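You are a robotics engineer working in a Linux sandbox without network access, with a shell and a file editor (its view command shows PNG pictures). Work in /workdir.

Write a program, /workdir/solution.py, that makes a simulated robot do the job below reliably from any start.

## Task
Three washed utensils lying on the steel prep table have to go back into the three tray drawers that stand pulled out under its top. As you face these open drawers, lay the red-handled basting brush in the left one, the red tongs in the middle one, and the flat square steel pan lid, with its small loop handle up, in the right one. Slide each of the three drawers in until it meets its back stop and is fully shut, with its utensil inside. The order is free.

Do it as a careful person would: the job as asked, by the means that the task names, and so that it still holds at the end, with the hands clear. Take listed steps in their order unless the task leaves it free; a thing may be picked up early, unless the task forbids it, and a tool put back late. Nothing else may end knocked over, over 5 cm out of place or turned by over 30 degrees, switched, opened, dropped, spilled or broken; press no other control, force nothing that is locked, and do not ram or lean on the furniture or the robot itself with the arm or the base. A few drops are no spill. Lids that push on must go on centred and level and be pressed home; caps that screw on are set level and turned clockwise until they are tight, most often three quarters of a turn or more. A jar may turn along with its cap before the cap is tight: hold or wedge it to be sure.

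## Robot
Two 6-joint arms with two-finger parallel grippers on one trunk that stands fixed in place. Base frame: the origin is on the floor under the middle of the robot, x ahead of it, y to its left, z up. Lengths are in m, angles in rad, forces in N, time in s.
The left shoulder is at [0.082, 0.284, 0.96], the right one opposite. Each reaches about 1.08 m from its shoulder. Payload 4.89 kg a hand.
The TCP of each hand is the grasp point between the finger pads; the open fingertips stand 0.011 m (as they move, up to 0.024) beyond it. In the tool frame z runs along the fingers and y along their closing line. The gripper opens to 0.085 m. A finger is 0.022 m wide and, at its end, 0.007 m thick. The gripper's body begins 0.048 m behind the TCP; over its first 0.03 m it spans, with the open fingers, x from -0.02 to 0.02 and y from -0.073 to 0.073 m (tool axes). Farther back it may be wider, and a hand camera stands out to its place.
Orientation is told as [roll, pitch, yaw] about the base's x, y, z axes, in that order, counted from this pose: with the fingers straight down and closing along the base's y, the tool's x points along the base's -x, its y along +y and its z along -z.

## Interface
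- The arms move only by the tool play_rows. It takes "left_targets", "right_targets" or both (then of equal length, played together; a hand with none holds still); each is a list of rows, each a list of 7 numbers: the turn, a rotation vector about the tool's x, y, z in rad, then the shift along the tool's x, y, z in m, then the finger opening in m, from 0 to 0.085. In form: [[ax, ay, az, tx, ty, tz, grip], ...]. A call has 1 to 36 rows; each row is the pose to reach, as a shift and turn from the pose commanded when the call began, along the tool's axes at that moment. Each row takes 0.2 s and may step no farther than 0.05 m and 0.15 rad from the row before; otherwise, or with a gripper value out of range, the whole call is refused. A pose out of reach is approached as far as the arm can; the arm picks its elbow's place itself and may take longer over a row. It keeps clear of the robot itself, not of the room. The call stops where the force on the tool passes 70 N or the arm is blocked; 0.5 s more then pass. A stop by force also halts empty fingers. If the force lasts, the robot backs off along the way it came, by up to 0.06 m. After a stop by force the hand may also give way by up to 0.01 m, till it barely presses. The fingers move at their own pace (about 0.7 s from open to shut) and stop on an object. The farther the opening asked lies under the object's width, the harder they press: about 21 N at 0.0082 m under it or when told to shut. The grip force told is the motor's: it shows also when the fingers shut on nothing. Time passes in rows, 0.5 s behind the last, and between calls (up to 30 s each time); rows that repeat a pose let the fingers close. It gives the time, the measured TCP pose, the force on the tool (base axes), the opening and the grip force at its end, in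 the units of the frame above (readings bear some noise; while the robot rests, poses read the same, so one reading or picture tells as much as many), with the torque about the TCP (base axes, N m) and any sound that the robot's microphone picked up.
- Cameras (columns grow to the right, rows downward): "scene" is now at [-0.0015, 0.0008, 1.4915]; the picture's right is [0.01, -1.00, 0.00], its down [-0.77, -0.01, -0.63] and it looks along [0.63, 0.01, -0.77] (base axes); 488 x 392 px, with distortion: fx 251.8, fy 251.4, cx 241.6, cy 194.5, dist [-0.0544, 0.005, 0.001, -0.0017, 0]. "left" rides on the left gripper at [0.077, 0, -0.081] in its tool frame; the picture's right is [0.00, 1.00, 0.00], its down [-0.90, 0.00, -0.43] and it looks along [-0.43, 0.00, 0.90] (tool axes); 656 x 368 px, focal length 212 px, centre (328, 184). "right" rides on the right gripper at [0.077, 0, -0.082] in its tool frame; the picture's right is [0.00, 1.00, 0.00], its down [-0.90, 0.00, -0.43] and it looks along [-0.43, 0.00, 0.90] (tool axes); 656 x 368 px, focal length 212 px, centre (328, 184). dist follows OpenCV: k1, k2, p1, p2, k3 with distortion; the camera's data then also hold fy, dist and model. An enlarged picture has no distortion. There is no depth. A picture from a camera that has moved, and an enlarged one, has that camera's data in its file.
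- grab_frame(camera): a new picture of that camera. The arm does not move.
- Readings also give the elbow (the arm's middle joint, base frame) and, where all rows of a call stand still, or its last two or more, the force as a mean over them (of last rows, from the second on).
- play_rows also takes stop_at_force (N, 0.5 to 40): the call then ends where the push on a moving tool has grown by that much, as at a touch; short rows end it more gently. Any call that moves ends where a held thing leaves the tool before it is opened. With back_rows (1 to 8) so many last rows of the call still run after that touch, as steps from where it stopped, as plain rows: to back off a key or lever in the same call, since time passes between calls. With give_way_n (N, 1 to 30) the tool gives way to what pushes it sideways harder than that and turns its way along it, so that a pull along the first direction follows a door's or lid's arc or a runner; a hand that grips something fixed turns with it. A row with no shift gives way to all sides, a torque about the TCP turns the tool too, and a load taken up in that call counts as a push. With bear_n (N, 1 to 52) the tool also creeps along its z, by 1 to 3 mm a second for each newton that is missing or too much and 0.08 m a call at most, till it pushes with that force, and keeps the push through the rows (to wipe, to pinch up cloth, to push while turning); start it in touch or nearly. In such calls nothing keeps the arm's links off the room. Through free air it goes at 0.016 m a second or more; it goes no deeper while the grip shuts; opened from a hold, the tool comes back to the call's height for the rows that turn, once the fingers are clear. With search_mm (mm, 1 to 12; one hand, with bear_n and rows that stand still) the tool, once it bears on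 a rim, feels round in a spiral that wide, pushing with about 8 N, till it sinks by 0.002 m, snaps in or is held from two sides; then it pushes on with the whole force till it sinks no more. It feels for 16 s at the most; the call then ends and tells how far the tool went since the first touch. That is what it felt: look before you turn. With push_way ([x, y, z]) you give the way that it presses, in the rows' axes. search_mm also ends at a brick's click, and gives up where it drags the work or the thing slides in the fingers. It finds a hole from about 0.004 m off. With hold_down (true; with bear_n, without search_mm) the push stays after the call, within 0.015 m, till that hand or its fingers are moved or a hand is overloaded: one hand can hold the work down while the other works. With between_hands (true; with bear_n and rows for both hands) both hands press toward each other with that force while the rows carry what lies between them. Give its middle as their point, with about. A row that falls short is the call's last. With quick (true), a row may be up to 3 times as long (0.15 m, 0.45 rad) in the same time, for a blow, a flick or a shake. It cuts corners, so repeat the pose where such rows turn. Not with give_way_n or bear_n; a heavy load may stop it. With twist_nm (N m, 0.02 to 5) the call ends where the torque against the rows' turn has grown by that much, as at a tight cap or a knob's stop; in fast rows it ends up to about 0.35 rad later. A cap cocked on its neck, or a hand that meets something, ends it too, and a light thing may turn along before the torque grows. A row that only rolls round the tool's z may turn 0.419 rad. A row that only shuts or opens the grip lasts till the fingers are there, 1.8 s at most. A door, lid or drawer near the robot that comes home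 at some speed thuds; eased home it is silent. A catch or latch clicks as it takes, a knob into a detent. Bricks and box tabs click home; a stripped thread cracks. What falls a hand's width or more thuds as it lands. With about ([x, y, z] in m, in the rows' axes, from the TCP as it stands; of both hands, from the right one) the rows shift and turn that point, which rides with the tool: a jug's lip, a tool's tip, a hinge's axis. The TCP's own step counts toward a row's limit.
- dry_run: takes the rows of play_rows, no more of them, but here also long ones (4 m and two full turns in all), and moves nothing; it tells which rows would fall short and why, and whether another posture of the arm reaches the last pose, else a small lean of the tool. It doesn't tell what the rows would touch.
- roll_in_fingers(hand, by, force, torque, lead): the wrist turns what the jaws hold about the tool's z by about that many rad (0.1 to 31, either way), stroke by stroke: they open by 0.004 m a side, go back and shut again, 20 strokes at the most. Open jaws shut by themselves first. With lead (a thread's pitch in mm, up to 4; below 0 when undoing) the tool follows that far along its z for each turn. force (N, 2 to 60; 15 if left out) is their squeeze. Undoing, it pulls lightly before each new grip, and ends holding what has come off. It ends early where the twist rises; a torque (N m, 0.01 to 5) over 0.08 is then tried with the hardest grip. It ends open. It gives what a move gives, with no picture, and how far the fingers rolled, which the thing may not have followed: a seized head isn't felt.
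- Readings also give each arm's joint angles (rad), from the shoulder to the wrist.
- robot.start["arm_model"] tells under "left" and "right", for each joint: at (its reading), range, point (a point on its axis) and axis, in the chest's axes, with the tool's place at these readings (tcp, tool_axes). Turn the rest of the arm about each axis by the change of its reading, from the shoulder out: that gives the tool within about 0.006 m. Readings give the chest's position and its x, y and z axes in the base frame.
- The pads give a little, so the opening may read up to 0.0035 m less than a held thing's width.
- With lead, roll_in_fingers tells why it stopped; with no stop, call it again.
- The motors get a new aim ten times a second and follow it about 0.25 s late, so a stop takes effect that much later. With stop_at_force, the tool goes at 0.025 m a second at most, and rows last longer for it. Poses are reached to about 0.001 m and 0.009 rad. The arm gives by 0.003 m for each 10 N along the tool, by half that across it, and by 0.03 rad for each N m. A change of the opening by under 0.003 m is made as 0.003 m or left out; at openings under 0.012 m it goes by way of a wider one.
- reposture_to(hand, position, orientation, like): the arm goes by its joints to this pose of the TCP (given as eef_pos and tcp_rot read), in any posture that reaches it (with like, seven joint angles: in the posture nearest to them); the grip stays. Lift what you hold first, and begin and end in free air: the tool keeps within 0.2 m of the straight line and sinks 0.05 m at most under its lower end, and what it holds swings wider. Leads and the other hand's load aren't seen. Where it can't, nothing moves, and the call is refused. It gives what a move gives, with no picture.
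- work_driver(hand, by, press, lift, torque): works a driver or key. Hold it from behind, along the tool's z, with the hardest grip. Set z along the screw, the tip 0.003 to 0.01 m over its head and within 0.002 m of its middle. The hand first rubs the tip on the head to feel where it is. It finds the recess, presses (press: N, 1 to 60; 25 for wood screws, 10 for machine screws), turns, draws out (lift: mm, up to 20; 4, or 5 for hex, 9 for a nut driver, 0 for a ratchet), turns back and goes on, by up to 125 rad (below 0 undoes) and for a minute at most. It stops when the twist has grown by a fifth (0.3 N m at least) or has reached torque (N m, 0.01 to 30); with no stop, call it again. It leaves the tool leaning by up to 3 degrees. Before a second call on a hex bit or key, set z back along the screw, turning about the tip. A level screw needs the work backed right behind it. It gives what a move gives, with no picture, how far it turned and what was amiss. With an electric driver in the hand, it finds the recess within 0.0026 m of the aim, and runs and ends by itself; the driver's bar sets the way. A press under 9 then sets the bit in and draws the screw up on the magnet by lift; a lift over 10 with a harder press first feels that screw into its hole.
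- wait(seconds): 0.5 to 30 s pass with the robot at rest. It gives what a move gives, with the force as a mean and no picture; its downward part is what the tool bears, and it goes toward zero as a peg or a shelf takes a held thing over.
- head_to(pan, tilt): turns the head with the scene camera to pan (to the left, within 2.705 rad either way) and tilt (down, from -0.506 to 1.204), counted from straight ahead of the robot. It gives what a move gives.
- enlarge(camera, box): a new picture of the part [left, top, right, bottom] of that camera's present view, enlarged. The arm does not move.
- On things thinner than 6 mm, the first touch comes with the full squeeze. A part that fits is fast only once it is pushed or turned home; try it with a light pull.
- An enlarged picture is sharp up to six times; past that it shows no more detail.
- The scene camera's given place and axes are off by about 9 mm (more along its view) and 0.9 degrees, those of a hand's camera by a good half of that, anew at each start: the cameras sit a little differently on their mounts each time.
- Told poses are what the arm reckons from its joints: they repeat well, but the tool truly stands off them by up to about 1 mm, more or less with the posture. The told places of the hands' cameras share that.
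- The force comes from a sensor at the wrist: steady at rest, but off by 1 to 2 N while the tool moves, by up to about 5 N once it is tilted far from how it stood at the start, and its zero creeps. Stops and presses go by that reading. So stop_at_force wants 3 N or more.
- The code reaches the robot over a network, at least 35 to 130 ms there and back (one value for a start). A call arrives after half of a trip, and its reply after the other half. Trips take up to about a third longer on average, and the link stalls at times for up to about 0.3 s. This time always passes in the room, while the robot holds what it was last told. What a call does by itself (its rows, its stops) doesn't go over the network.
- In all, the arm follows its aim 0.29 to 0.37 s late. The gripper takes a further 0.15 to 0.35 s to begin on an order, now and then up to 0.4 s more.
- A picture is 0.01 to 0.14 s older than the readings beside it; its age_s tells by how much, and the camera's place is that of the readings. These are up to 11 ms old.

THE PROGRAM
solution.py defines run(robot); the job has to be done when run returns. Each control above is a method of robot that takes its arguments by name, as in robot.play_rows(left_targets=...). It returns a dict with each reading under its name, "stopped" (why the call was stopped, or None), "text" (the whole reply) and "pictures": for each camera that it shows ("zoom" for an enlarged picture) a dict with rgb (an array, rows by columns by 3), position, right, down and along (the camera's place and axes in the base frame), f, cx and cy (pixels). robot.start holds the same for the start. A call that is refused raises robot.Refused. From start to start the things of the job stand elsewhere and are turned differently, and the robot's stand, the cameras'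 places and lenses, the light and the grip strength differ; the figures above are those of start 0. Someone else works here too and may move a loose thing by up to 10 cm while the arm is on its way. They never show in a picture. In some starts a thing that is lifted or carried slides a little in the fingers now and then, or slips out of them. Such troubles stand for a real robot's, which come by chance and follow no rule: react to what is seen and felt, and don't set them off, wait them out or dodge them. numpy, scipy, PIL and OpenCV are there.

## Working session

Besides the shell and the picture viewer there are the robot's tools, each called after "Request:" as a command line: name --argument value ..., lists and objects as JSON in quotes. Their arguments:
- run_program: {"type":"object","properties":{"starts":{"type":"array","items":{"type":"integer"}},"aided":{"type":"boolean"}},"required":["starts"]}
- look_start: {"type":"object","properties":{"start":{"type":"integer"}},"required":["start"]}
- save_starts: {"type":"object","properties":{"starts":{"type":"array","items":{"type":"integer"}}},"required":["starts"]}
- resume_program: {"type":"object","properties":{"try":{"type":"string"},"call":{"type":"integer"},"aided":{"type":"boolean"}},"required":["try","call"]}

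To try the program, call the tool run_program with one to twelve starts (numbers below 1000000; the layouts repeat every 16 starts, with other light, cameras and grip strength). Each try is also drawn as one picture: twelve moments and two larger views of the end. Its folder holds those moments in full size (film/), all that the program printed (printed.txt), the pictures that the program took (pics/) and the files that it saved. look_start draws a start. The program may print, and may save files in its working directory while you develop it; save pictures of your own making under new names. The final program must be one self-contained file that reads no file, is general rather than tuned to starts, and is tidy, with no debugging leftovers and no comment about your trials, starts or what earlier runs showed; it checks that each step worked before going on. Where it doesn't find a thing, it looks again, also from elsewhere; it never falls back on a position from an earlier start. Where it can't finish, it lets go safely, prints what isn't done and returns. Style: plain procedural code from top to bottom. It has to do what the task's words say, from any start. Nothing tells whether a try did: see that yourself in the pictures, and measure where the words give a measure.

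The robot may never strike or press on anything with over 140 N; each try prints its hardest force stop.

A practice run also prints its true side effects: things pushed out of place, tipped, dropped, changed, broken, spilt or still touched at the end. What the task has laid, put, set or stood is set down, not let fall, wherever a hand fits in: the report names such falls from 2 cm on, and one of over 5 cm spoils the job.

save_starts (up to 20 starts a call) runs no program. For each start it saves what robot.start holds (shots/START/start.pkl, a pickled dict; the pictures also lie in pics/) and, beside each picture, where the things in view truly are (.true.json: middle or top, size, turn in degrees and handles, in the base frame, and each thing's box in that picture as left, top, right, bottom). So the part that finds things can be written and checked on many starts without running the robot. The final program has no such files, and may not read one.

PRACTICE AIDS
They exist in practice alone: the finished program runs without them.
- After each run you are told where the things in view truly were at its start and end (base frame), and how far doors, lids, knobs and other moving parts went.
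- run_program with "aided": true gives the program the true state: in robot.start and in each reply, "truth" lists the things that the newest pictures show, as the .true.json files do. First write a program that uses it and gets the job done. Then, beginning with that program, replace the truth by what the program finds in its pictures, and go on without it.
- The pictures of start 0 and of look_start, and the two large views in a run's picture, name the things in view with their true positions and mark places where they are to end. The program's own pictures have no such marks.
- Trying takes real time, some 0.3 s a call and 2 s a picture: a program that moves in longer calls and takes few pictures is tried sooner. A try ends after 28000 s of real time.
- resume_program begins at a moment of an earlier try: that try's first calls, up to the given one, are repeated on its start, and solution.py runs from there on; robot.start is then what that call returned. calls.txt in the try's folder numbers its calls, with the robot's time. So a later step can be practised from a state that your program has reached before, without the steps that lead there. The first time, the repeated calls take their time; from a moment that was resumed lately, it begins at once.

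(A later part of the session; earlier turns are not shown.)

```bash
cd /workdir; mkdir -p tools views; cat > tools/summ.py <<'E'
import json,pickle,sys
for s in range(16):
    th={}
    for c in ['scene','left','right']:
        for t in json.load(open(f'shots/{s}/pics/000_{c}.true.json'))['things']:
            th[t['name']]=t
    d=pickle.load(open(f'shots/{s}/start.pkl','rb'))
    print('==',s,d['left_eef_pos'],d['right_eef_pos'], d['pictures']['scene']['position'])
    for k,t in sorted(th.items()):
        t=dict(t);t.pop('box',0);t.pop('name');t.pop('moves',0);t.pop('tilt',0)
        print('  ',k,t)
E
python3 tools/summ.py; python3 -c "
import pickle
d=pickle.load(open('shots/0/start.pkl','rb'))
for k,v in d.items():
    if k=='pictures':
        for c,p in v.items(): print(c,{a:(b if a!='rgb' else b.shape) for a,b in p.items()})
    else: print(k,v)
"
```

```text
== 0 [0.5934, 0.3707, 1.1371] [0.4545, -0.1367, 1.1841] [-1.5000e-03  8.0000e-04  1.4915e+00]
   basting brush {'centre': [0.955, 0.489, 0.887], 'size': [0.24, 0.048, 0.014], 'yaw': 0.0, 'foot_top_z': [0.88, 0.894]}
   lid drawer {'centre': [0.754, -0.429, 0.753], 'handles': [[0.568, -0.428, 0.76]], 'axis': [-1.0, 0.0, 0.0], 'now': 0.3, 'shut_open': [0.0, 0.368]}
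   lid drawer tray {'top': [0.85, -0.428, 0.719], 'size': [0.393, 0.436], 'yaw': -90.0}
   mug {'centre': [0.98, 0.284, 0.926], 'size': [0.113, 0.082, 0.093], 'yaw': -90.0, 'foot_top_z': [0.88, 0.973]}
   scoop drawer {'centre': [0.754, 0.028, 0.753], 'handles': [[0.568, 0.029, 0.76]], 'axis': [-1.0, 0.0, 0.0], 'now': 0.3, 'shut_open': [0.0, 0.368]}
   scoop drawer tray {'top': [0.85, 0.029, 0.719], 'size': [0.393, 0.436], 'yaw': -90.0}
   sixth-size pan lid {'centre': [1.013, -0.564, 0.898], 'size': [0.176, 0.162, 0.036], 'yaw': 170.0, 'foot_top_z': [0.88, 0.916], 'handles': [[1.013, -0.564, 0.911]]}
   tongs {'centre': [1.035, 0.565, 0.895], 'size': [0.269, 0.045, 0.03], 'yaw': 0.0, 'foot_top_z': [0.88, 0.91], 'handles': [[1.003, 0.55, 0.895]]}
   tool drawer {'centre': [0.754, 0.485, 0.753], 'handles': [[0.568, 0.486, 0.76]], 'axis': [-1.0, 0.0, 0.0], 'now': 0.3, 'shut_open': [0.0, 0.368]}
   tool drawer tray {'top': [0.85, 0.486, 0.719], 'size': [0.393, 0.436], 'yaw': -90.0}
== 1 [0.5843, 0.217, 1.1305] [0.5644, -0.2415, 1.1245] [-4.6000e-03 -1.0000e-04  1.4875e+00]
   basting brush {'centre': [0.958, 0.382, 0.887], 'size': [0.24, 0.048, 0.014], 'yaw': 162.0, 'foot_top_z': [0.88, 0.894]}
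   lid drawer {'centre': [0.704, -0.479, 0.753], 'handles': [[0.518, -0.479, 0.76]], 'axis': [-1.0, 0.0, 0.0], 'now': 0.3, 'shut_open': [0.0, 0.368]}
   lid drawer tray {'top': [0.8, -0.479, 0.719], 'size': [0.393, 0.436], 'yaw': -90.0}
   mug {'centre': [0.93, 0.234, 0.926], 'size': [0.113, 0.082, 0.093], 'yaw': -90.0, 'foot_top_z': [0.88, 0.973]}
   salad spinner {'centre': [0.962, -0.17, 0.985], 'size': [0.23, 0.234, 0.21], 'yaw': -90.0, 'foot_top_z': [0.88, 1.09]}
   scoop drawer {'centre': [0.704, -0.022, 0.753], 'handles': [[0.518, -0.022, 0.76]], 'axis': [-1.0, 0.0, 0.0], 'now': 0.3, 'shut_open': [0.0, 0.368]}
   scoop drawer tray {'top': [0.8, -0.022, 0.719], 'size': [0.393, 0.436], 'yaw': -90.0}
   sixth-size pan lid {'centre': [0.946, -0.574, 0.898], 'size': [0.176, 0.162, 0.036], 'yaw': 24.0, 'foot_top_z': [0.88, 0.916], 'handles': [[0.946, -0.574, 0.911]]}
   spinner crank {'centre': [0.885, -0.213, 1.114], 'handles': [[0.885, -0.22, 1.124]], 'axis': [0.0, 0.0, 1.0], 'pivot': [0.885, -0.17, 1.089], 'now': -0.0, 'shut_open': [0.0, 360.0]}
   tongs {'centre': [0.985, 0.514, 0.895], 'size': [0.269, 0.045, 0.03], 'yaw': 0.0, 'foot_top_z': [0.88, 0.91], 'handles': [[0.953, 0.5, 0.895]]}
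   tool drawer {'centre': [0.704, 0.435, 0.753], 'handles': [[0.518, 0.435, 0.76]], 'axis': [-1.0, 0.0, 0.0], 'now': 0.3, 'shut_open': [0.0, 0.368]}
   tool drawer tray {'top': [0.8, 0.435, 0.719], 'size': [0.393, 0.436], 'yaw': -90.0}
   wet radish {'centre': [0.896, 0.0, 0.894], 'size': [0.034, 0.032, 0.03], 'yaw': -83.0, 'foot_top_z': [0.867, 0.92]}
   whisk {'centre': [0.8, 0.108, 0.746], 'size': [0.289, 0.056, 0.053], 'yaw': 0.0, 'foot_top_z': [0.719, 0.772], 'handles': [[0.72, 0.106, 0.733]]}
== 2 [0.4385, 0.5262, 1.1445] [0.5594, -0.433, 1.1483] [ 0.0084 -0.0112  1.5085]
   basting brush {'centre': [0.904, 0.124, 0.887], 'size': [0.24, 0.048, 0.014], 'yaw': -9.0, 'foot_top_z': [0.88, 0.894]}
   lid drawer {'centre': [0.704, -0.679, 0.753], 'handles': [[0.518, -0.678, 0.76]], 'axis': [-1.0, 0.0, 0.0], 'now': 0.3, 'shut_open': [0.0, 0.368]}
   lid drawer tray {'top': [0.8, -0.678, 0.719], 'size': [0.393, 0.436], 'yaw': -90.0}
   scoop drawer {'centre': [0.704, -0.222, 0.753], 'handles': [[0.518, -0.221, 0.76]], 'axis': [-1.0, 0.0, 0.0], 'now': 0.3, 'shut_open': [0.0, 0.368]}
   scoop drawer tray {'top': [0.8, -0.221, 0.719], 'size': [0.393, 0.436], 'yaw': -90.0}
   sixth-size pan lid {'centre': [0.919, -0.71, 0.898], 'size': [0.176, 0.162, 0.036], 'yaw': 176.0, 'foot_top_z': [0.88, 0.916], 'handles': [[0.919, -0.71, 0.911]]}
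   spinner crank {'centre': [0.885, -0.413, 1.114], 'handles': [[0.885, -0.42, 1.124]], 'axis': [0.0, 0.0, 1.0], 'pivot': [0.885, -0.37, 1.089], 'now': -0.0, 'shut_open': [0.0, 360.0]}
   tongs {'centre': [0.998, 0.311, 0.895], 'size': [0.269, 0.045, 0.03], 'yaw': -164.0, 'foot_top_z': [0.88, 0.91], 'handles': [[1.024, 0.334, 0.895]]}
   tool drawer {'centre': [0.704, 0.235, 0.753], 'handles': [[0.518, 0.236, 0.76]], 'axis': [-1.0, 0.0, 0.0], 'now': 0.3, 'shut_open': [0.0, 0.368]}
   tool drawer tray {'top': [0.8, 0.236, 0.719], 'size': [0.393, 0.436], 'yaw': -90.0}
== 3 [0.5026, 0.2478, 1.2006] [0.4922, -0.2685, 1.1632] [ 0.008  -0.0082  1.5072]
   basting brush {'centre': [0.978, 0.368, 0.887], 'size': [0.24, 0.048, 0.014], 'yaw': -21.0, 'foot_top_z': [0.88, 0.894]}
   lid drawer {'centre': [0.754, -0.529, 0.753], 'handles': [[0.568, -0.528, 0.76]], 'axis': [-1.0, 0.0, 0.0], 'now': 0.3, 'shut_open': [0.0, 0.368]}
   lid drawer tray {'top': [0.85, -0.528, 0.719], 'size': [0.393, 0.436], 'yaw': -90.0}
   scoop drawer {'centre': [0.754, -0.072, 0.753], 'handles': [[0.568, -0.071, 0.76]], 'axis': [-1.0, 0.0, 0.0], 'now': 0.3, 'shut_open': [0.0, 0.368]}
   scoop drawer tray {'top': [0.85, -0.071, 0.719], 'size': [0.393, 0.436], 'yaw': -90.0}
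   sixth-size pan lid {'centre': [1.032, -0.463, 0.898], 'size': [0.176, 0.162, 0.036], 'yaw': -66.0, 'foot_top_z': [0.88, 0.916], 'handles': [[1.032, -0.463, 0.911]]}
   spinner crank {'centre': [0.935, -0.263, 1.114], 'handles': [[0.935, -0.27, 1.124]], 'axis': [0.0, 0.0, 1.0], 'pivot': [0.935, -0.22, 1.089], 'now': -0.0, 'shut_open': [0.0, 360.0]}
   tongs {'centre': [1.043, 0.558, 0.895], 'size': [0.269, 0.045, 0.03], 'yaw': -138.0, 'foot_top_z': [0.88, 0.91], 'handles': [[1.057, 0.59, 0.895]]}
   tool drawer {'centre': [0.754, 0.385, 0.753], 'handles': [[0.568, 0.386, 0.76]], 'axis': [-1.0, 0.0, 0.0], 'now': 0.3, 'shut_open': [0.0, 0.368]}
   tool drawer tray {'top': [0.85, 0.386, 0.719], 'size': [0.393, 0.436], 'yaw': -90.0}
== 4 [0.4908, 0.2706, 1.1285] [0.4638, -0.1015, 1.2025] [0.0062 0.0082 1.5039]
   basting brush {'centre': [1.003, 0.454, 0.887], 'size': [0.24, 0.048, 0.014], 'yaw': 3.0, 'foot_top_z': [0.88, 0.894]}
   lid drawer {'centre': [0.804, -0.379, 0.753], 'handles': [[0.618, -0.379, 0.76]], 'axis': [-1.0, 0.0, 0.0], 'now': 0.3, 'shut_open': [0.0, 0.368]}
   lid drawer tray {'top': [0.9, -0.379, 0.719], 'size': [0.393, 0.436], 'yaw': -90.0}
   scoop drawer {'centre': [0.804, 0.078, 0.753], 'handles': [[0.618, 0.078, 0.76]], 'axis': [-1.0, 0.0, 0.0], 'now': 0.3, 'shut_open': [0.0, 0.368]}
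   scoop drawer tray {'top': [0.9, 0.078, 0.719], 'size': [0.393, 0.436], 'yaw': -90.0}
   sixth-size pan lid {'centre': [1.071, -0.447, 0.898], 'size': [0.176, 0.162, 0.036], 'yaw': -92.0, 'foot_top_z': [0.88, 0.916], 'handles': [[1.071, -0.447, 0.911]]}
   tongs {'centre': [1.044, 0.63, 0.895], 'size': [0.269, 0.045, 0.03], 'yaw': 18.0, 'foot_top_z': [0.88, 0.91], 'handles': [[1.018, 0.607, 0.895]]}
   tool drawer {'centre': [0.804, 0.535, 0.753], 'handles': [[0.618, 0.535, 0.76]], 'axis': [-1.0, 0.0, 0.0], 'now': 0.3, 'shut_open': [0.0, 0.368]}
   tool drawer tray {'top': [0.9, 0.535, 0.719], 'size': [0.393, 0.436], 'yaw': -90.0}
== 5 [0.5136, 0.2242, 1.2143] [0.5817, -0.2969, 1.1372] [-6.0000e-04 -4.2000e-03  1.4927e+00]
   basting brush {'centre': [0.955, 0.338, 0.887], 'size': [0.24, 0.048, 0.014], 'yaw': -5.0, 'foot_top_z': [0.88, 0.894]}
   lid drawer {'centre': [0.754, -0.529, 0.753], 'handles': [[0.568, -0.529, 0.76]], 'axis': [-1.0, 0.0, 0.0], 'now': 0.3, 'shut_open': [0.0, 0.368]}
   lid drawer tray {'top': [0.85, -0.529, 0.719], 'size': [0.393, 0.436], 'yaw': -90.0}
   scoop drawer {'centre': [0.754, -0.072, 0.753], 'handles': [[0.568, -0.072, 0.76]], 'axis': [-1.0, 0.0, 0.0], 'now': 0.3, 'shut_open': [0.0, 0.368]}
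   scoop drawer tray {'top': [0.85, -0.072, 0.719], 'size': [0.393, 0.436], 'yaw': -90.0}
   sixth-size pan lid {'centre': [1.0, -0.528, 0.898], 'size': [0.176, 0.162, 0.036], 'yaw': 52.0, 'foot_top_z': [0.88, 0.916], 'handles': [[1.0, -0.528, 0.911]]}
   spinner crank {'centre': [0.935, -0.263, 1.114], 'handles': [[0.935, -0.27, 1.124]], 'axis': [0.0, 0.0, 1.0], 'pivot': [0.935, -0.22, 1.089], 'now': -0.0, 'shut_open': [0.0, 360.0]}
   tongs {'centre': [1.035, 0.464, 0.895], 'size': [0.269, 0.045, 0.03], 'yaw': 0.0, 'foot_top_z': [0.88, 0.91], 'handles': [[1.003, 0.45, 0.895]]}
   tool drawer {'centre': [0.754, 0.385, 0.753], 'handles': [[0.568, 0.385, 0.76]], 'axis': [-1.0, 0.0, 0.0], 'now': 0.3, 'shut_open': [0.0, 0.368]}
   tool drawer tray {'top': [0.85, 0.385, 0.719], 'size': [0.393, 0.436], 'yaw': -90.0}
== 6 [0.5394, 0.3151, 1.1986] [0.5794, -0.1755, 1.1199] [5.0000e-03 3.0000e-04 1.5011e+00]
   basting brush {'centre': [0.955, 0.489, 0.887], 'size': [0.24, 0.048, 0.014], 'yaw': 0.0, 'foot_top_z': [0.88, 0.894]}
   lid drawer {'centre': [0.754, -0.429, 0.753], 'handles': [[0.568, -0.429, 0.76]], 'axis': [-1.0, 0.0, 0.0], 'now': 0.3, 'shut_open': [0.0, 0.368]}
   lid drawer tray {'top': [0.85, -0.429, 0.719], 'size': [0.393, 0.436], 'yaw': -90.0}
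   scoop drawer {'centre': [0.754, 0.028, 0.753], 'handles': [[0.568, 0.028, 0.76]], 'axis': [-1.0, 0.0, 0.0], 'now': 0.3, 'shut_open': [0.0, 0.368]}
   scoop drawer tray {'top': [0.85, 0.028, 0.719], 'size': [0.393, 0.436], 'yaw': -90.0}
   sixth-size pan lid {'centre': [0.976, -0.534, 0.898], 'size': [0.176, 0.162, 0.036], 'yaw': -108.0, 'foot_top_z': [0.88, 0.916], 'handles': [[0.976, -0.534, 0.911]]}
   spinner crank {'centre': [0.935, -0.163, 1.114], 'handles': [[0.935, -0.17, 1.124]], 'axis': [0.0, 0.0, 1.0], 'pivot': [0.935, -0.12, 1.089], 'now': -0.0, 'shut_open': [0.0, 360.0]}
   tongs {'centre': [1.051, 0.616, 0.895], 'size': [0.269, 0.045, 0.03], 'yaw': -150.0, 'foot_top_z': [0.88, 0.91], 'handles': [[1.071, 0.644, 0.895]]}
   tool drawer {'centre': [0.754, 0.485, 0.753], 'handles': [[0.568, 0.485, 0.76]], 'axis': [-1.0, 0.0, 0.0], 'now': 0.3, 'shut_open': [0.0, 0.368]}
   tool drawer tray {'top': [0.85, 0.485, 0.719], 'size': [0.393, 0.436], 'yaw': -90.0}
== 7 [0.5744, 0.2836, 1.1647] [0.5567, -0.2619, 1.1932] [ 1.110e-02 -1.000e-03  1.513e+00]
   basting brush {'centre': [1.075, 0.376, 0.887], 'size': [0.24, 0.048, 0.014], 'yaw': 176.0, 'foot_top_z': [0.88, 0.894]}
   lid drawer {'centre': [0.804, -0.479, 0.753], 'handles': [[0.618, -0.479, 0.76]], 'axis': [-1.0, 0.0, 0.0], 'now': 0.3, 'shut_open': [0.0, 0.368]}
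   lid drawer tray {'top': [0.9, -0.479, 0.719], 'size': [0.393, 0.436], 'yaw': -90.0}
   scoop drawer {'centre': [0.804, -0.022, 0.753], 'handles': [[0.618, -0.022, 0.76]], 'axis': [-1.0, 0.0, 0.0], 'now': 0.3, 'shut_open': [0.0, 0.368]}
   scoop drawer tray {'top': [0.9, -0.022, 0.719], 'size': [0.393, 0.436], 'yaw': -90.0}
   sixth-size pan lid {'centre': [1.041, -0.564, 0.898], 'size': [0.176, 0.162, 0.036], 'yaw': 53.0, 'foot_top_z': [0.88, 0.916], 'handles': [[1.041, -0.564, 0.911]]}
   spinner crank {'centre': [0.985, -0.213, 1.114], 'handles': [[0.985, -0.22, 1.124]], 'axis': [0.0, 0.0, 1.0], 'pivot': [0.985, -0.17, 1.089], 'now': -0.0, 'shut_open': [0.0, 360.0]}
   tongs {'centre': [1.08, 0.586, 0.895], 'size': [0.269, 0.045, 0.03], 'yaw': 31.0, 'foot_top_z': [0.88, 0.91], 'handles': [[1.061, 0.557, 0.895]]}
   tool drawer {'centre': [0.804, 0.435, 0.753], 'handles': [[0.618, 0.435, 0.76]], 'axis': [-1.0, 0.0, 0.0], 'now': 0.3, 'shut_open': [0.0, 0.368]}
   tool drawer tray {'top': [0.9, 0.435, 0.719], 'size': [0.393, 0.436], 'yaw': -90.0}
== 8 [0.51, 0.2321, 1.2013] [0.5287, -0.1841, 1.136] [-1.4000e-03 -4.4000e-03  1.4916e+00]
   basting brush {'centre': [0.805, 0.439, 0.887], 'size': [0.24, 0.048, 0.014], 'yaw': 0.0, 'foot_top_z': [0.88, 0.894]}
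   lid drawer {'centre': [0.604, -0.479, 0.753], 'handles': [[0.418, -0.478, 0.76]], 'axis': [-1.0, 0.0, 0.0], 'now': 0.3, 'shut_open': [0.0, 0.368]}
   lid drawer tray {'top': [0.7, -0.478, 0.719], 'size': [0.393, 0.436], 'yaw': -90.0}
   mug {'centre': [0.83, 0.234, 0.926], 'size': [0.113, 0.082, 0.093], 'yaw': -90.0, 'foot_top_z': [0.88, 0.973]}
   salad spinner {'centre': [0.862, -0.17, 0.985], 'size': [0.23, 0.234, 0.21], 'yaw': -90.0, 'foot_top_z': [0.88, 1.09]}
   scoop drawer {'centre': [0.604, -0.022, 0.753], 'handles': [[0.418, -0.021, 0.76]], 'axis': [-1.0, 0.0, 0.0], 'now': 0.3, 'shut_open': [0.0, 0.368]}
   scoop drawer tray {'top': [0.7, -0.021, 0.719], 'size': [0.393, 0.436], 'yaw': -90.0}
   sixth-size pan lid {'centre': [0.815, -0.509, 0.898], 'size': [0.176, 0.162, 0.036], 'yaw': -80.0, 'foot_top_z': [0.88, 0.916], 'handles': [[0.815, -0.509, 0.911]]}
   spinner basket {'centre': [0.87, -0.17, 0.936], 'axis': [0.0, 0.0, 1.0], 'pivot': [0.87, -0.17, 0.899], 'now': -0.0, 'shut_open': [0.0, 360.0]}
   spinner crank {'centre': [0.785, -0.213, 1.114], 'handles': [[0.785, -0.22, 1.124]], 'axis': [0.0, 0.0, 1.0], 'pivot': [0.785, -0.17, 1.089], 'now': -0.0, 'shut_open': [0.0, 360.0]}
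   tongs {'centre': [0.855, 0.583, 0.895], 'size': [0.269, 0.045, 0.03], 'yaw': -20.0, 'foot_top_z': [0.88, 0.91], 'handles': [[0.82, 0.581, 0.895]]}
   tool drawer {'centre': [0.604, 0.435, 0.753], 'handles': [[0.418, 0.436, 0.76]], 'axis': [-1.0, 0.0, 0.0], 'now': 0.3, 'shut_open': [0.0, 0.368]}
   tool drawer tray {'top': [0.7, 0.436, 0.719], 'size': [0.393, 0.436], 'yaw': -90.0}
   wet radish {'centre': [0.788, 0.074, 0.893], 'size': [0.034, 0.032, 0.03], 'yaw': -90.0, 'foot_top_z': [0.872, 0.915]}
== 9 [0.5788, 0.2227, 1.1307] [0.5313, -0.3026, 1.1441] [ 0.0035 -0.0084  1.4992]
   basting brush {'centre': [0.982, 0.335, 0.887], 'size': [0.24, 0.048, 0.014], 'yaw': 158.0, 'foot_top_z': [0.88, 0.894]}
   lid drawer {'centre': [0.754, -0.529, 0.753], 'handles': [[0.568, -0.529, 0.76]], 'axis': [-1.0, 0.0, 0.0], 'now': 0.3, 'shut_open': [0.0, 0.368]}
   lid drawer tray {'top': [0.85, -0.529, 0.719], 'size': [0.393, 0.436], 'yaw': -90.0}
   scoop drawer {'centre': [0.754, -0.072, 0.753], 'handles': [[0.568, -0.072, 0.76]], 'axis': [-1.0, 0.0, 0.0], 'now': 0.3, 'shut_open': [0.0, 0.368]}
   scoop drawer tray {'top': [0.85, -0.072, 0.719], 'size': [0.393, 0.436], 'yaw': -90.0}
   sixth-size pan lid {'centre': [0.991, -0.64, 0.898], 'size': [0.176, 0.162, 0.036], 'yaw': 106.0, 'foot_top_z': [0.88, 0.916], 'handles': [[0.991, -0.64, 0.911]]}
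   spinner crank {'centre': [0.935, -0.263, 1.114], 'handles': [[0.935, -0.27, 1.124]], 'axis': [0.0, 0.0, 1.0], 'pivot': [0.935, -0.22, 1.089], 'now': -0.0, 'shut_open': [0.0, 360.0]}
   tongs {'centre': [0.974, 0.527, 0.895], 'size': [0.269, 0.045, 0.03], 'yaw': -150.0, 'foot_top_z': [0.88, 0.91], 'handles': [[0.994, 0.555, 0.895]]}
   tool drawer {'centre': [0.754, 0.385, 0.753], 'handles': [[0.568, 0.385, 0.76]], 'axis': [-1.0, 0.0, 0.0], 'now': 0.3, 'shut_open': [0.0, 0.368]}
   tool drawer tray {'top': [0.85, 0.385, 0.719], 'size': [0.393, 0.436], 'yaw': -90.0}
== 10 [0.4231, 0.6016, 1.0014] [0.712, -0.3394, 0.9671] [ 6.8000e-03 -1.0000e-03  1.5042e+00]
   basting brush {'centre': [0.943, 0.403, 0.887], 'size': [0.24, 0.048, 0.014], 'yaw': 165.0, 'foot_top_z': [0.88, 0.894]}
   ladle {'centre': [0.8, -0.142, 0.763], 'size': [0.309, 0.082, 0.087], 'yaw': 0.0, 'foot_top_z': [0.719, 0.806], 'handles': [[0.744, -0.14, 0.736]]}
   lid drawer {'centre': [0.704, -0.479, 0.753], 'handles': [[0.518, -0.479, 0.76]], 'axis': [-1.0, 0.0, 0.0], 'now': 0.3, 'shut_open': [0.0, 0.368]}
   lid drawer tray {'top': [0.8, -0.479, 0.719], 'size': [0.393, 0.436], 'yaw': -90.0}
   salad spinner {'centre': [0.962, -0.17, 0.985], 'size': [0.23, 0.234, 0.21], 'yaw': -90.0, 'foot_top_z': [0.88, 1.09]}
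   scoop drawer {'centre': [0.704, -0.022, 0.753], 'handles': [[0.518, -0.022, 0.76]], 'axis': [-1.0, 0.0, 0.0], 'now': 0.3, 'shut_open': [0.0, 0.368]}
   scoop drawer tray {'top': [0.8, -0.022, 0.719], 'size': [0.393, 0.436], 'yaw': -90.0}
   sixth-size pan lid {'centre': [0.98, -0.616, 0.898], 'size': [0.176, 0.162, 0.036], 'yaw': 27.0, 'foot_top_z': [0.88, 0.916], 'handles': [[0.98, -0.616, 0.911]]}
   spinner basket {'centre': [0.97, -0.17, 0.936], 'axis': [0.0, 0.0, 1.0], 'pivot': [0.97, -0.17, 0.899], 'now': -0.0, 'shut_open': [0.0, 360.0]}
   spinner crank {'centre': [0.885, -0.213, 1.114], 'handles': [[0.885, -0.22, 1.124]], 'axis': [0.0, 0.0, 1.0], 'pivot': [0.885, -0.17, 1.089], 'now': -0.0, 'shut_open': [0.0, 360.0]}
   tongs {'centre': [0.958, 0.617, 0.895], 'size': [0.269, 0.045, 0.03], 'yaw': 162.0, 'foot_top_z': [0.88, 0.91], 'handles': [[0.993, 0.622, 0.895]]}
   tool drawer {'centre': [0.704, 0.435, 0.753], 'handles': [[0.518, 0.435, 0.76]], 'axis': [-1.0, 0.0, 0.0], 'now': 0.3, 'shut_open': [0.0, 0.368]}
   tool drawer tray {'top': [0.8, 0.435, 0.719], 'size': [0.393, 0.436], 'yaw': -90.0}
   turner {'centre': [0.785, 0.485, 0.728], 'size': [0.36, 0.074, 0.018], 'yaw': 0.0, 'foot_top_z': [0.718, 0.738]}
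   wet radish {'centre': [0.887, 0.031, 0.893], 'size': [0.034, 0.032, 0.03], 'yaw': -89.0, 'foot_top_z': [0.87, 0.915]}
== 11 [0.5962, 0.3, 1.1727] [0.4919, -0.2691, 1.2092] [ 0.0128 -0.0067  1.518 ]
   basting brush {'centre': [0.954, 0.33, 0.887], 'size': [0.24, 0.048, 0.014], 'yaw': 6.0, 'foot_top_z': [0.88, 0.894]}
   lid drawer {'centre': [0.754, -0.529, 0.753], 'handles': [[0.568, -0.529, 0.76]], 'axis': [-1.0, 0.0, 0.0], 'now': 0.3, 'shut_open': [0.0, 0.368]}
   lid drawer tray {'top': [0.85, -0.529, 0.719], 'size': [0.393, 0.436], 'yaw': -90.0}
   scoop drawer {'centre': [0.754, -0.072, 0.753], 'handles': [[0.568, -0.072, 0.76]], 'axis': [-1.0, 0.0, 0.0], 'now': 0.3, 'shut_open': [0.0, 0.368]}
   scoop drawer tray {'top': [0.85, -0.072, 0.719], 'size': [0.393, 0.436], 'yaw': -90.0}
   sixth-size pan lid {'centre': [1.021, -0.47, 0.898], 'size': [0.176, 0.162, 0.036], 'yaw': 96.0, 'foot_top_z': [0.88, 0.916], 'handles': [[1.021, -0.47, 0.911]]}
   tongs {'centre': [1.0, 0.542, 0.895], 'size': [0.269, 0.045, 0.03], 'yaw': -42.0, 'foot_top_z': [0.88, 0.91], 'handles': [[0.967, 0.553, 0.895]]}
   tool drawer {'centre': [0.754, 0.385, 0.753], 'handles': [[0.568, 0.385, 0.76]], 'axis': [-1.0, 0.0, 0.0], 'now': 0.3, 'shut_open': [0.0, 0.368]}
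   tool drawer tray {'top': [0.85, 0.385, 0.719], 'size': [0.393, 0.436], 'yaw': -90.0}
== 12 [0.5399, 0.2829, 1.1716] [0.4472, -0.1593, 1.2075] [0.0095 0.0053 1.5097]
   basting brush {'centre': [0.931, 0.458, 0.887], 'size': [0.24, 0.048, 0.014], 'yaw': -9.0, 'foot_top_z': [0.88, 0.894]}
   lid drawer {'centre': [0.704, -0.379, 0.753], 'handles': [[0.518, -0.378, 0.76]], 'axis': [-1.0, 0.0, 0.0], 'now': 0.3, 'shut_open': [0.0, 0.368]}
   lid drawer tray {'top': [0.8, -0.378, 0.719], 'size': [0.393, 0.436], 'yaw': -90.0}
   scoop drawer {'centre': [0.704, 0.078, 0.753], 'handles': [[0.518, 0.079, 0.76]], 'axis': [-1.0, 0.0, 0.0], 'now': 0.3, 'shut_open': [0.0, 0.368]}
   scoop drawer tray {'top': [0.8, 0.079, 0.719], 'size': [0.393, 0.436], 'yaw': -90.0}
   sixth-size pan lid {'centre': [0.95, -0.324, 0.898], 'size': [0.176, 0.162, 0.036], 'yaw': 82.0, 'foot_top_z': [0.88, 0.916], 'handles': [[0.95, -0.324, 0.911]]}
   tongs {'centre': [1.011, 0.621, 0.895], 'size': [0.269, 0.045, 0.03], 'yaw': -151.0, 'foot_top_z': [0.88, 0.91], 'handles': [[1.032, 0.649, 0.895]]}
   tool drawer {'centre': [0.704, 0.535, 0.753], 'handles': [[0.518, 0.536, 0.76]], 'axis': [-1.0, 0.0, 0.0], 'now': 0.3, 'shut_open': [0.0, 0.368]}
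   tool drawer tray {'top': [0.8, 0.536, 0.719], 'size': [0.393, 0.436], 'yaw': -90.0}
== 13 [0.6409, 0.4733, 1.1088] [0.4689, -0.0717, 1.163] [-0.0037  0.0085  1.4891]
   basting brush {'centre': [0.808, 0.498, 0.887], 'size': [0.24, 0.048, 0.014], 'yaw': 11.0, 'foot_top_z': [0.88, 0.894]}
   lid drawer {'centre': [0.604, -0.379, 0.753], 'handles': [[0.418, -0.378, 0.76]], 'axis': [-1.0, 0.0, 0.0], 'now': 0.3, 'shut_open': [0.0, 0.368]}
   lid drawer tray {'top': [0.7, -0.378, 0.719], 'size': [0.393, 0.436], 'yaw': -90.0}
   microwave power dial {'centre': [1.01, 0.417, 1.074], 'handles': [[1.01, 0.417, 1.074]], 'axis': [1.0, 0.0, 0.0], 'pivot': [1.024, 0.417, 1.074], 'now': 180.0, 'shut_open': [0.0, 180.0]}
   microwave timer dial {'centre': [1.01, 0.417, 0.977], 'handles': [[1.01, 0.417, 0.977]], 'axis': [1.0, 0.0, 0.0], 'pivot': [1.024, 0.417, 0.977], 'now': 0.0, 'shut_open': [0.0, 300.0]}
   mug {'centre': [0.83, 0.334, 0.926], 'size': [0.113, 0.082, 0.093], 'yaw': -90.0, 'foot_top_z': [0.88, 0.973]}
   scoop drawer {'centre': [0.604, 0.078, 0.753], 'handles': [[0.418, 0.079, 0.76]], 'axis': [-1.0, 0.0, 0.0], 'now': 0.3, 'shut_open': [0.0, 0.368]}
   scoop drawer tray {'top': [0.7, 0.079, 0.719], 'size': [0.393, 0.436], 'yaw': -90.0}
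   scraper {'centre': [0.69, 0.386, 0.729], 'size': [0.21, 0.08, 0.02], 'yaw': 0.0, 'foot_top_z': [0.719, 0.739]}
   sixth-size pan lid {'centre': [0.837, -0.491, 0.898], 'size': [0.176, 0.162, 0.036], 'yaw': -10.0, 'foot_top_z': [0.88, 0.916], 'handles': [[0.837, -0.491, 0.911]]}
   tongs {'centre': [0.885, 0.615, 0.895], 'size': [0.269, 0.045, 0.03], 'yaw': 0.0, 'foot_top_z': [0.88, 0.91], 'handles': [[0.853, 0.6, 0.895]]}
   tool drawer {'centre': [0.604, 0.535, 0.753], 'handles': [[0.418, 0.536, 0.76]], 'axis': [-1.0, 0.0, 0.0], 'now': 0.3, 'shut_open': [0.0, 0.368]}
   tool drawer tray {'top': [0.7, 0.536, 0.719], 'size': [0.393, 0.436], 'yaw': -90.0}
   turner {'centre': [0.685, 0.586, 0.728], 'size': [0.36, 0.074, 0.018], 'yaw': 0.0, 'foot_top_z': [0.718, 0.738]}
   wet radish {'centre': [0.787, 0.131, 0.893], 'size': [0.034, 0.032, 0.03], 'yaw': -89.0, 'foot_top_z': [0.87, 0.915]}
== 14 [0.4004, 0.6095, 1.111] [0.5974, -0.2386, 1.1378] [ 0.0113 -0.0051  1.5138]
   basting brush {'centre': [0.9, 0.404, 0.887], 'size': [0.24, 0.048, 0.014], 'yaw': 88.0, 'foot_top_z': [0.88, 0.894]}
   lid drawer {'centre': [0.754, -0.529, 0.753], 'handles': [[0.568, -0.529, 0.76]], 'axis': [-1.0, 0.0, 0.0], 'now': 0.3, 'shut_open': [0.0, 0.368]}
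   lid drawer tray {'top': [0.85, -0.529, 0.719], 'size': [0.393, 0.436], 'yaw': -90.0}
   scoop drawer {'centre': [0.754, -0.072, 0.753], 'handles': [[0.568, -0.072, 0.76]], 'axis': [-1.0, 0.0, 0.0], 'now': 0.3, 'shut_open': [0.0, 0.368]}
   scoop drawer tray {'top': [0.85, -0.072, 0.719], 'size': [0.393, 0.436], 'yaw': -90.0}
   sixth-size pan lid {'centre': [1.027, -0.468, 0.898], 'size': [0.176, 0.162, 0.036], 'yaw': -64.0, 'foot_top_z': [0.88, 0.916], 'handles': [[1.027, -0.468, 0.911]]}
   spinner crank {'centre': [0.935, -0.263, 1.114], 'handles': [[0.935, -0.27, 1.124]], 'axis': [0.0, 0.0, 1.0], 'pivot': [0.935, -0.22, 1.089], 'now': -0.0, 'shut_open': [0.0, 360.0]}
   tongs {'centre': [1.04, 0.555, 0.895], 'size': [0.269, 0.045, 0.03], 'yaw': -122.0, 'foot_top_z': [0.88, 0.91], 'handles': [[1.045, 0.59, 0.895]]}
   tool drawer {'centre': [0.754, 0.385, 0.753], 'handles': [[0.568, 0.385, 0.76]], 'axis': [-1.0, 0.0, 0.0], 'now': 0.3, 'shut_open': [0.0, 0.368]}
   tool drawer tray {'top': [0.85, 0.385, 0.719], 'size': [0.393, 0.436], 'yaw': -90.0}
== 15 [0.3915, 0.6049, 1.1204] [0.5717, -0.3253, 1.17] [0.0049 0.0063 1.5014]
   basting brush {'centre': [1.055, 0.389, 0.887], 'size': [0.24, 0.048, 0.014], 'yaw': 0.0, 'foot_top_z': [0.88, 0.894]}
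   lid drawer {'centre': [0.854, -0.529, 0.753], 'handles': [[0.668, -0.529, 0.76]], 'axis': [-1.0, 0.0, 0.0], 'now': 0.3, 'shut_open': [0.0, 0.368]}
   lid drawer tray {'top': [0.95, -0.529, 0.719], 'size': [0.393, 0.436], 'yaw': -90.0}
   scoop drawer {'centre': [0.854, -0.072, 0.753], 'handles': [[0.668, -0.072, 0.76]], 'axis': [-1.0, 0.0, 0.0], 'now': 0.3, 'shut_open': [0.0, 0.368]}
   scoop drawer tray {'top': [0.95, -0.072, 0.719], 'size': [0.393, 0.436], 'yaw': -90.0}
   sixth-size pan lid {'centre': [1.104, -0.587, 0.898], 'size': [0.176, 0.162, 0.036], 'yaw': -118.0, 'foot_top_z': [0.88, 0.916], 'handles': [[1.104, -0.587, 0.911]]}
   tongs {'centre': [1.126, 0.475, 0.895], 'size': [0.269, 0.045, 0.03], 'yaw': 5.0, 'foot_top_z': [0.88, 0.91], 'handles': [[1.095, 0.458, 0.895]]}
   tool drawer {'centre': [0.854, 0.385, 0.753], 'handles': [[0.668, 0.385, 0.76]], 'axis': [-1.0, 0.0, 0.0], 'now': 0.3, 'shut_open': [0.0, 0.368]}
   tool drawer tray {'top': [0.95, 0.385, 0.719], 'size': [0.393, 0.436], 'yaw': -90.0}
stopped None
text t: 0.0
left_eef_pos: [0.5934, 0.3707, 1.1371]
left_tcp_rot: [0.0, 0.0, 0.0]
left_contact_force: [0.0, 0.0, 0.0]
left_ft_torque: [0.0, 0.0, 0.0]
left_gripper_width: 0.0851
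left_finger_force: 0.1
left_joint angles: [-0.161, 0.063, 0.0, 1.522, 1.585, 1.571, -0.161]
left_elbow: [0.0869, 0.4171, 1.3839]
right_eef_pos: [0.4545, -0.1367, 1.1841]
right_tcp_rot: [0.0, -0.002, 0.0]
right_contact_force: [0.0, 0.0, 0.0]
right_ft_torque: [0.0, 0.0, 0.0]
right_gripper_width: 0.0851
right_finger_force: 0.0
right_joint angles: [0.344, -0.054, 0.0, 1.518, 1.466, 1.571, 0.344]
right_elbow: [0.036, -0.421, 1.384]
chest position: [-0.0, -0.0002, 0.9601]
chest axes: [[1.0, 0.0, 0.0], [0.0, 1.0, 0.0], [0.0, 0.0, 1.0]]
head pan, tilt: [0.009, 0.883]
t 0.0
left_eef_pos [0.5934, 0.3707, 1.1371]
left_tcp_rot [0.0, 0.0, 0.0]
left_contact_force [0.0, 0.0, 0.0]
left_ft_torque [0.0, 0.0, 0.0]
left_gripper_width 0.0851
left_finger_force 0.1
left_joint angles [-0.161, 0.063, 0.0, 1.522, 1.585, 1.571, -0.161]
left_elbow [0.0869, 0.4171, 1.3839]
right_eef_pos [0.4545, -0.1367, 1.1841]
right_tcp_rot [0.0, -0.002, 0.0]
right_contact_force [0.0, 0.0, 0.0]
right_ft_torque [0.0, 0.0, 0.0]
right_gripper_width 0.0851
right_finger_force 0.0
right_joint angles [0.344, -0.054, 0.0, 1.518, 1.466, 1.571, 0.344]
right_elbow [0.036, -0.421, 1.384]
chest position [-0.0, -0.0002, 0.9601]
chest axes [[1.0, 0.0, 0.0], [0.0, 1.0, 0.0], [0.0, 0.0, 1.0]]
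head pan, tilt [0.009, 0.883]
scene {'position': array([-1.5000e-03,  8.0000e-04,  1.4915e+00]), 'right': array([ 0.0094, -1.    ,  0.    ]), 'down': array([-0.7727, -0.0072, -0.6347]), 'along': array([ 0.6347,  0.0059, -0.7727]), 'f': 251.8, 'cx': 241.6, 'cy': 194.5, 'fy': 251.4, 'dist': array([-0.0544,  0.005 ,  0.001 , -0.0017,  0.    ]), 'model': 'radial', 'age_s': 0.02, 'rgb': (392, 488, 3)}
right {'position': array([ 0.3772, -0.1365,  1.2654]), 'right': array([ 2.e-04,  1.e+00, -5.e-04]), 'down': array([0.9023, 0.    , 0.4311]), 'along': array([ 4.311e-01, -6.000e-04, -9.023e-01]), 'f': 211.6, 'cx': 328.0, 'cy': 184.0, 'age_s': 0.041, 'rgb': (368, 656, 3)}
left {'position': array([0.516 , 0.3699, 1.2167]), 'right': array([-2.e-04,  1.e+00, -4.e-04]), 'down': array([9.028e-01, 4.000e-04, 4.301e-01]), 'along': array([ 4.301e-01, -3.000e-04, -9.028e-01]), 'f': 211.6, 'cx': 328.0, 'cy': 184.0, 'age_s': 0.031, 'rgb': (368, 656, 3)}
arm_model {'left': {'at': [-0.16057, 0.06248, 0.0, 1.52123, 1.58389, 1.57097, -0.1604], 'range': [[-2.96706, 2.96706], [-1.65806, 1.95477], [0.0, 0.0], [0.03491, 2.86234], [-1.15192, 4.76475], [-2.96706, 2.96706], [-3.05433, 3.05433]], 'point': [[0.06, 0.42, 0.0], [0.0821, 0.2838, 0.0], [0.0821, 0.2838, 0.0], [0.0873, 0.4173, 0.4242], [0.4743, 0.48, 0.4191], [0.4946, 0.3546, 0.4191], [0.5933, 0.3706, 0.3191]], 'axis': [[0.0, 0.0, -1.0], [-0.1599, 0.9871, 0.0], [0.0, 0.0, 0.0], [-0.1599, 0.9871, 0.0], [0.1599, -0.9871, 0.0], [0.9871, 0.1599, 0.0002], [-0.0001, -0.0002, 1.0]], 'slides': [False, False, False, False, False, False, False], 'tcp': [0.5933, 0.3707, 0.1771], 'tool_axes': [[-1.0, -0.0002, -0.0001], [-0.0002, 1.0, 0.0002], [0.0001, 0.0002, -1.0]]}, 'right': {'at': [0.34348, -0.05463, 0.0, 1.51879, 1.4652, 1.57062, 0.34366], 'range': [[-2.96706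, 2.96706], [-1.65806, 1.95477], [0.0, 0.0], [0.03491, 2.86234], [-1.15192, 4.76475], [-2.96706, 2.96706], [-3.05433, 3.05433]], 'point': [[0.06, -0.42, 0.0], [0.0135, -0.2901, 0.0], [0.0135, -0.2901, 0.0], [0.0358, -0.4212, 0.4244], [0.4028, -0.29, 0.4661], [0.36, -0.1704, 0.4661], [0.4543, -0.1366, 0.3662]], 'axis': [[0.0, 0.0, 1.0], [-0.3368, 0.9416, 0.0], [0.0, 0.0, 0.0], [-0.3368, 0.9416, 0.0], [0.3368, -0.9416, 0.0], [-0.9416, -0.3368, -0.0011], [0.001, 0.0005, -1.0]], 'slides': [False, False, False, False, False, False, False], 'tcp': [0.4544, -0.1366, 0.2242], 'tool_axes': [[-1.0, 0.0002, -0.001], [0.0002, 1.0, 0.0005], [0.001, 0.0005, -1.0]]}}
```

```bash
cd /workdir; python3 -c "
import pickle,cv2,numpy as np
ims=[pickle.load(open(f'shots/{s}/start.pkl','rb'))['pictures']['scene']['rgb'] for s in range(16)]
print([i.shape for i in ims])
for k in range(4):
    rows=[]
    for s in range(4*k,4*k+4):
        i=cv2.resize(ims[s][:260],None,fx=2,fy=2,interpolation=cv2.INTER_CUBIC); cv2.putText(i,str(s),(10,500),0,1,(255,255,0),2); rows.append(i)
    cv2.imwrite(f'views/scenes{k}.png',np.vstack([np.hstack(rows[:2]),np.hstack(rows[2:])])[...,::-1])
"
```

```text
[(392, 488, 3), (392, 488, 3), (392, 488, 3), (392, 488, 3), (392, 488, 3), (392, 488, 3), (392, 488, 3), (392, 488, 3), (392, 488, 3), (392, 488, 3), (392, 488, 3), (392, 488, 3), (392, 488, 3), (392, 488, 3), (392, 488, 3), (392, 488, 3)]
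```

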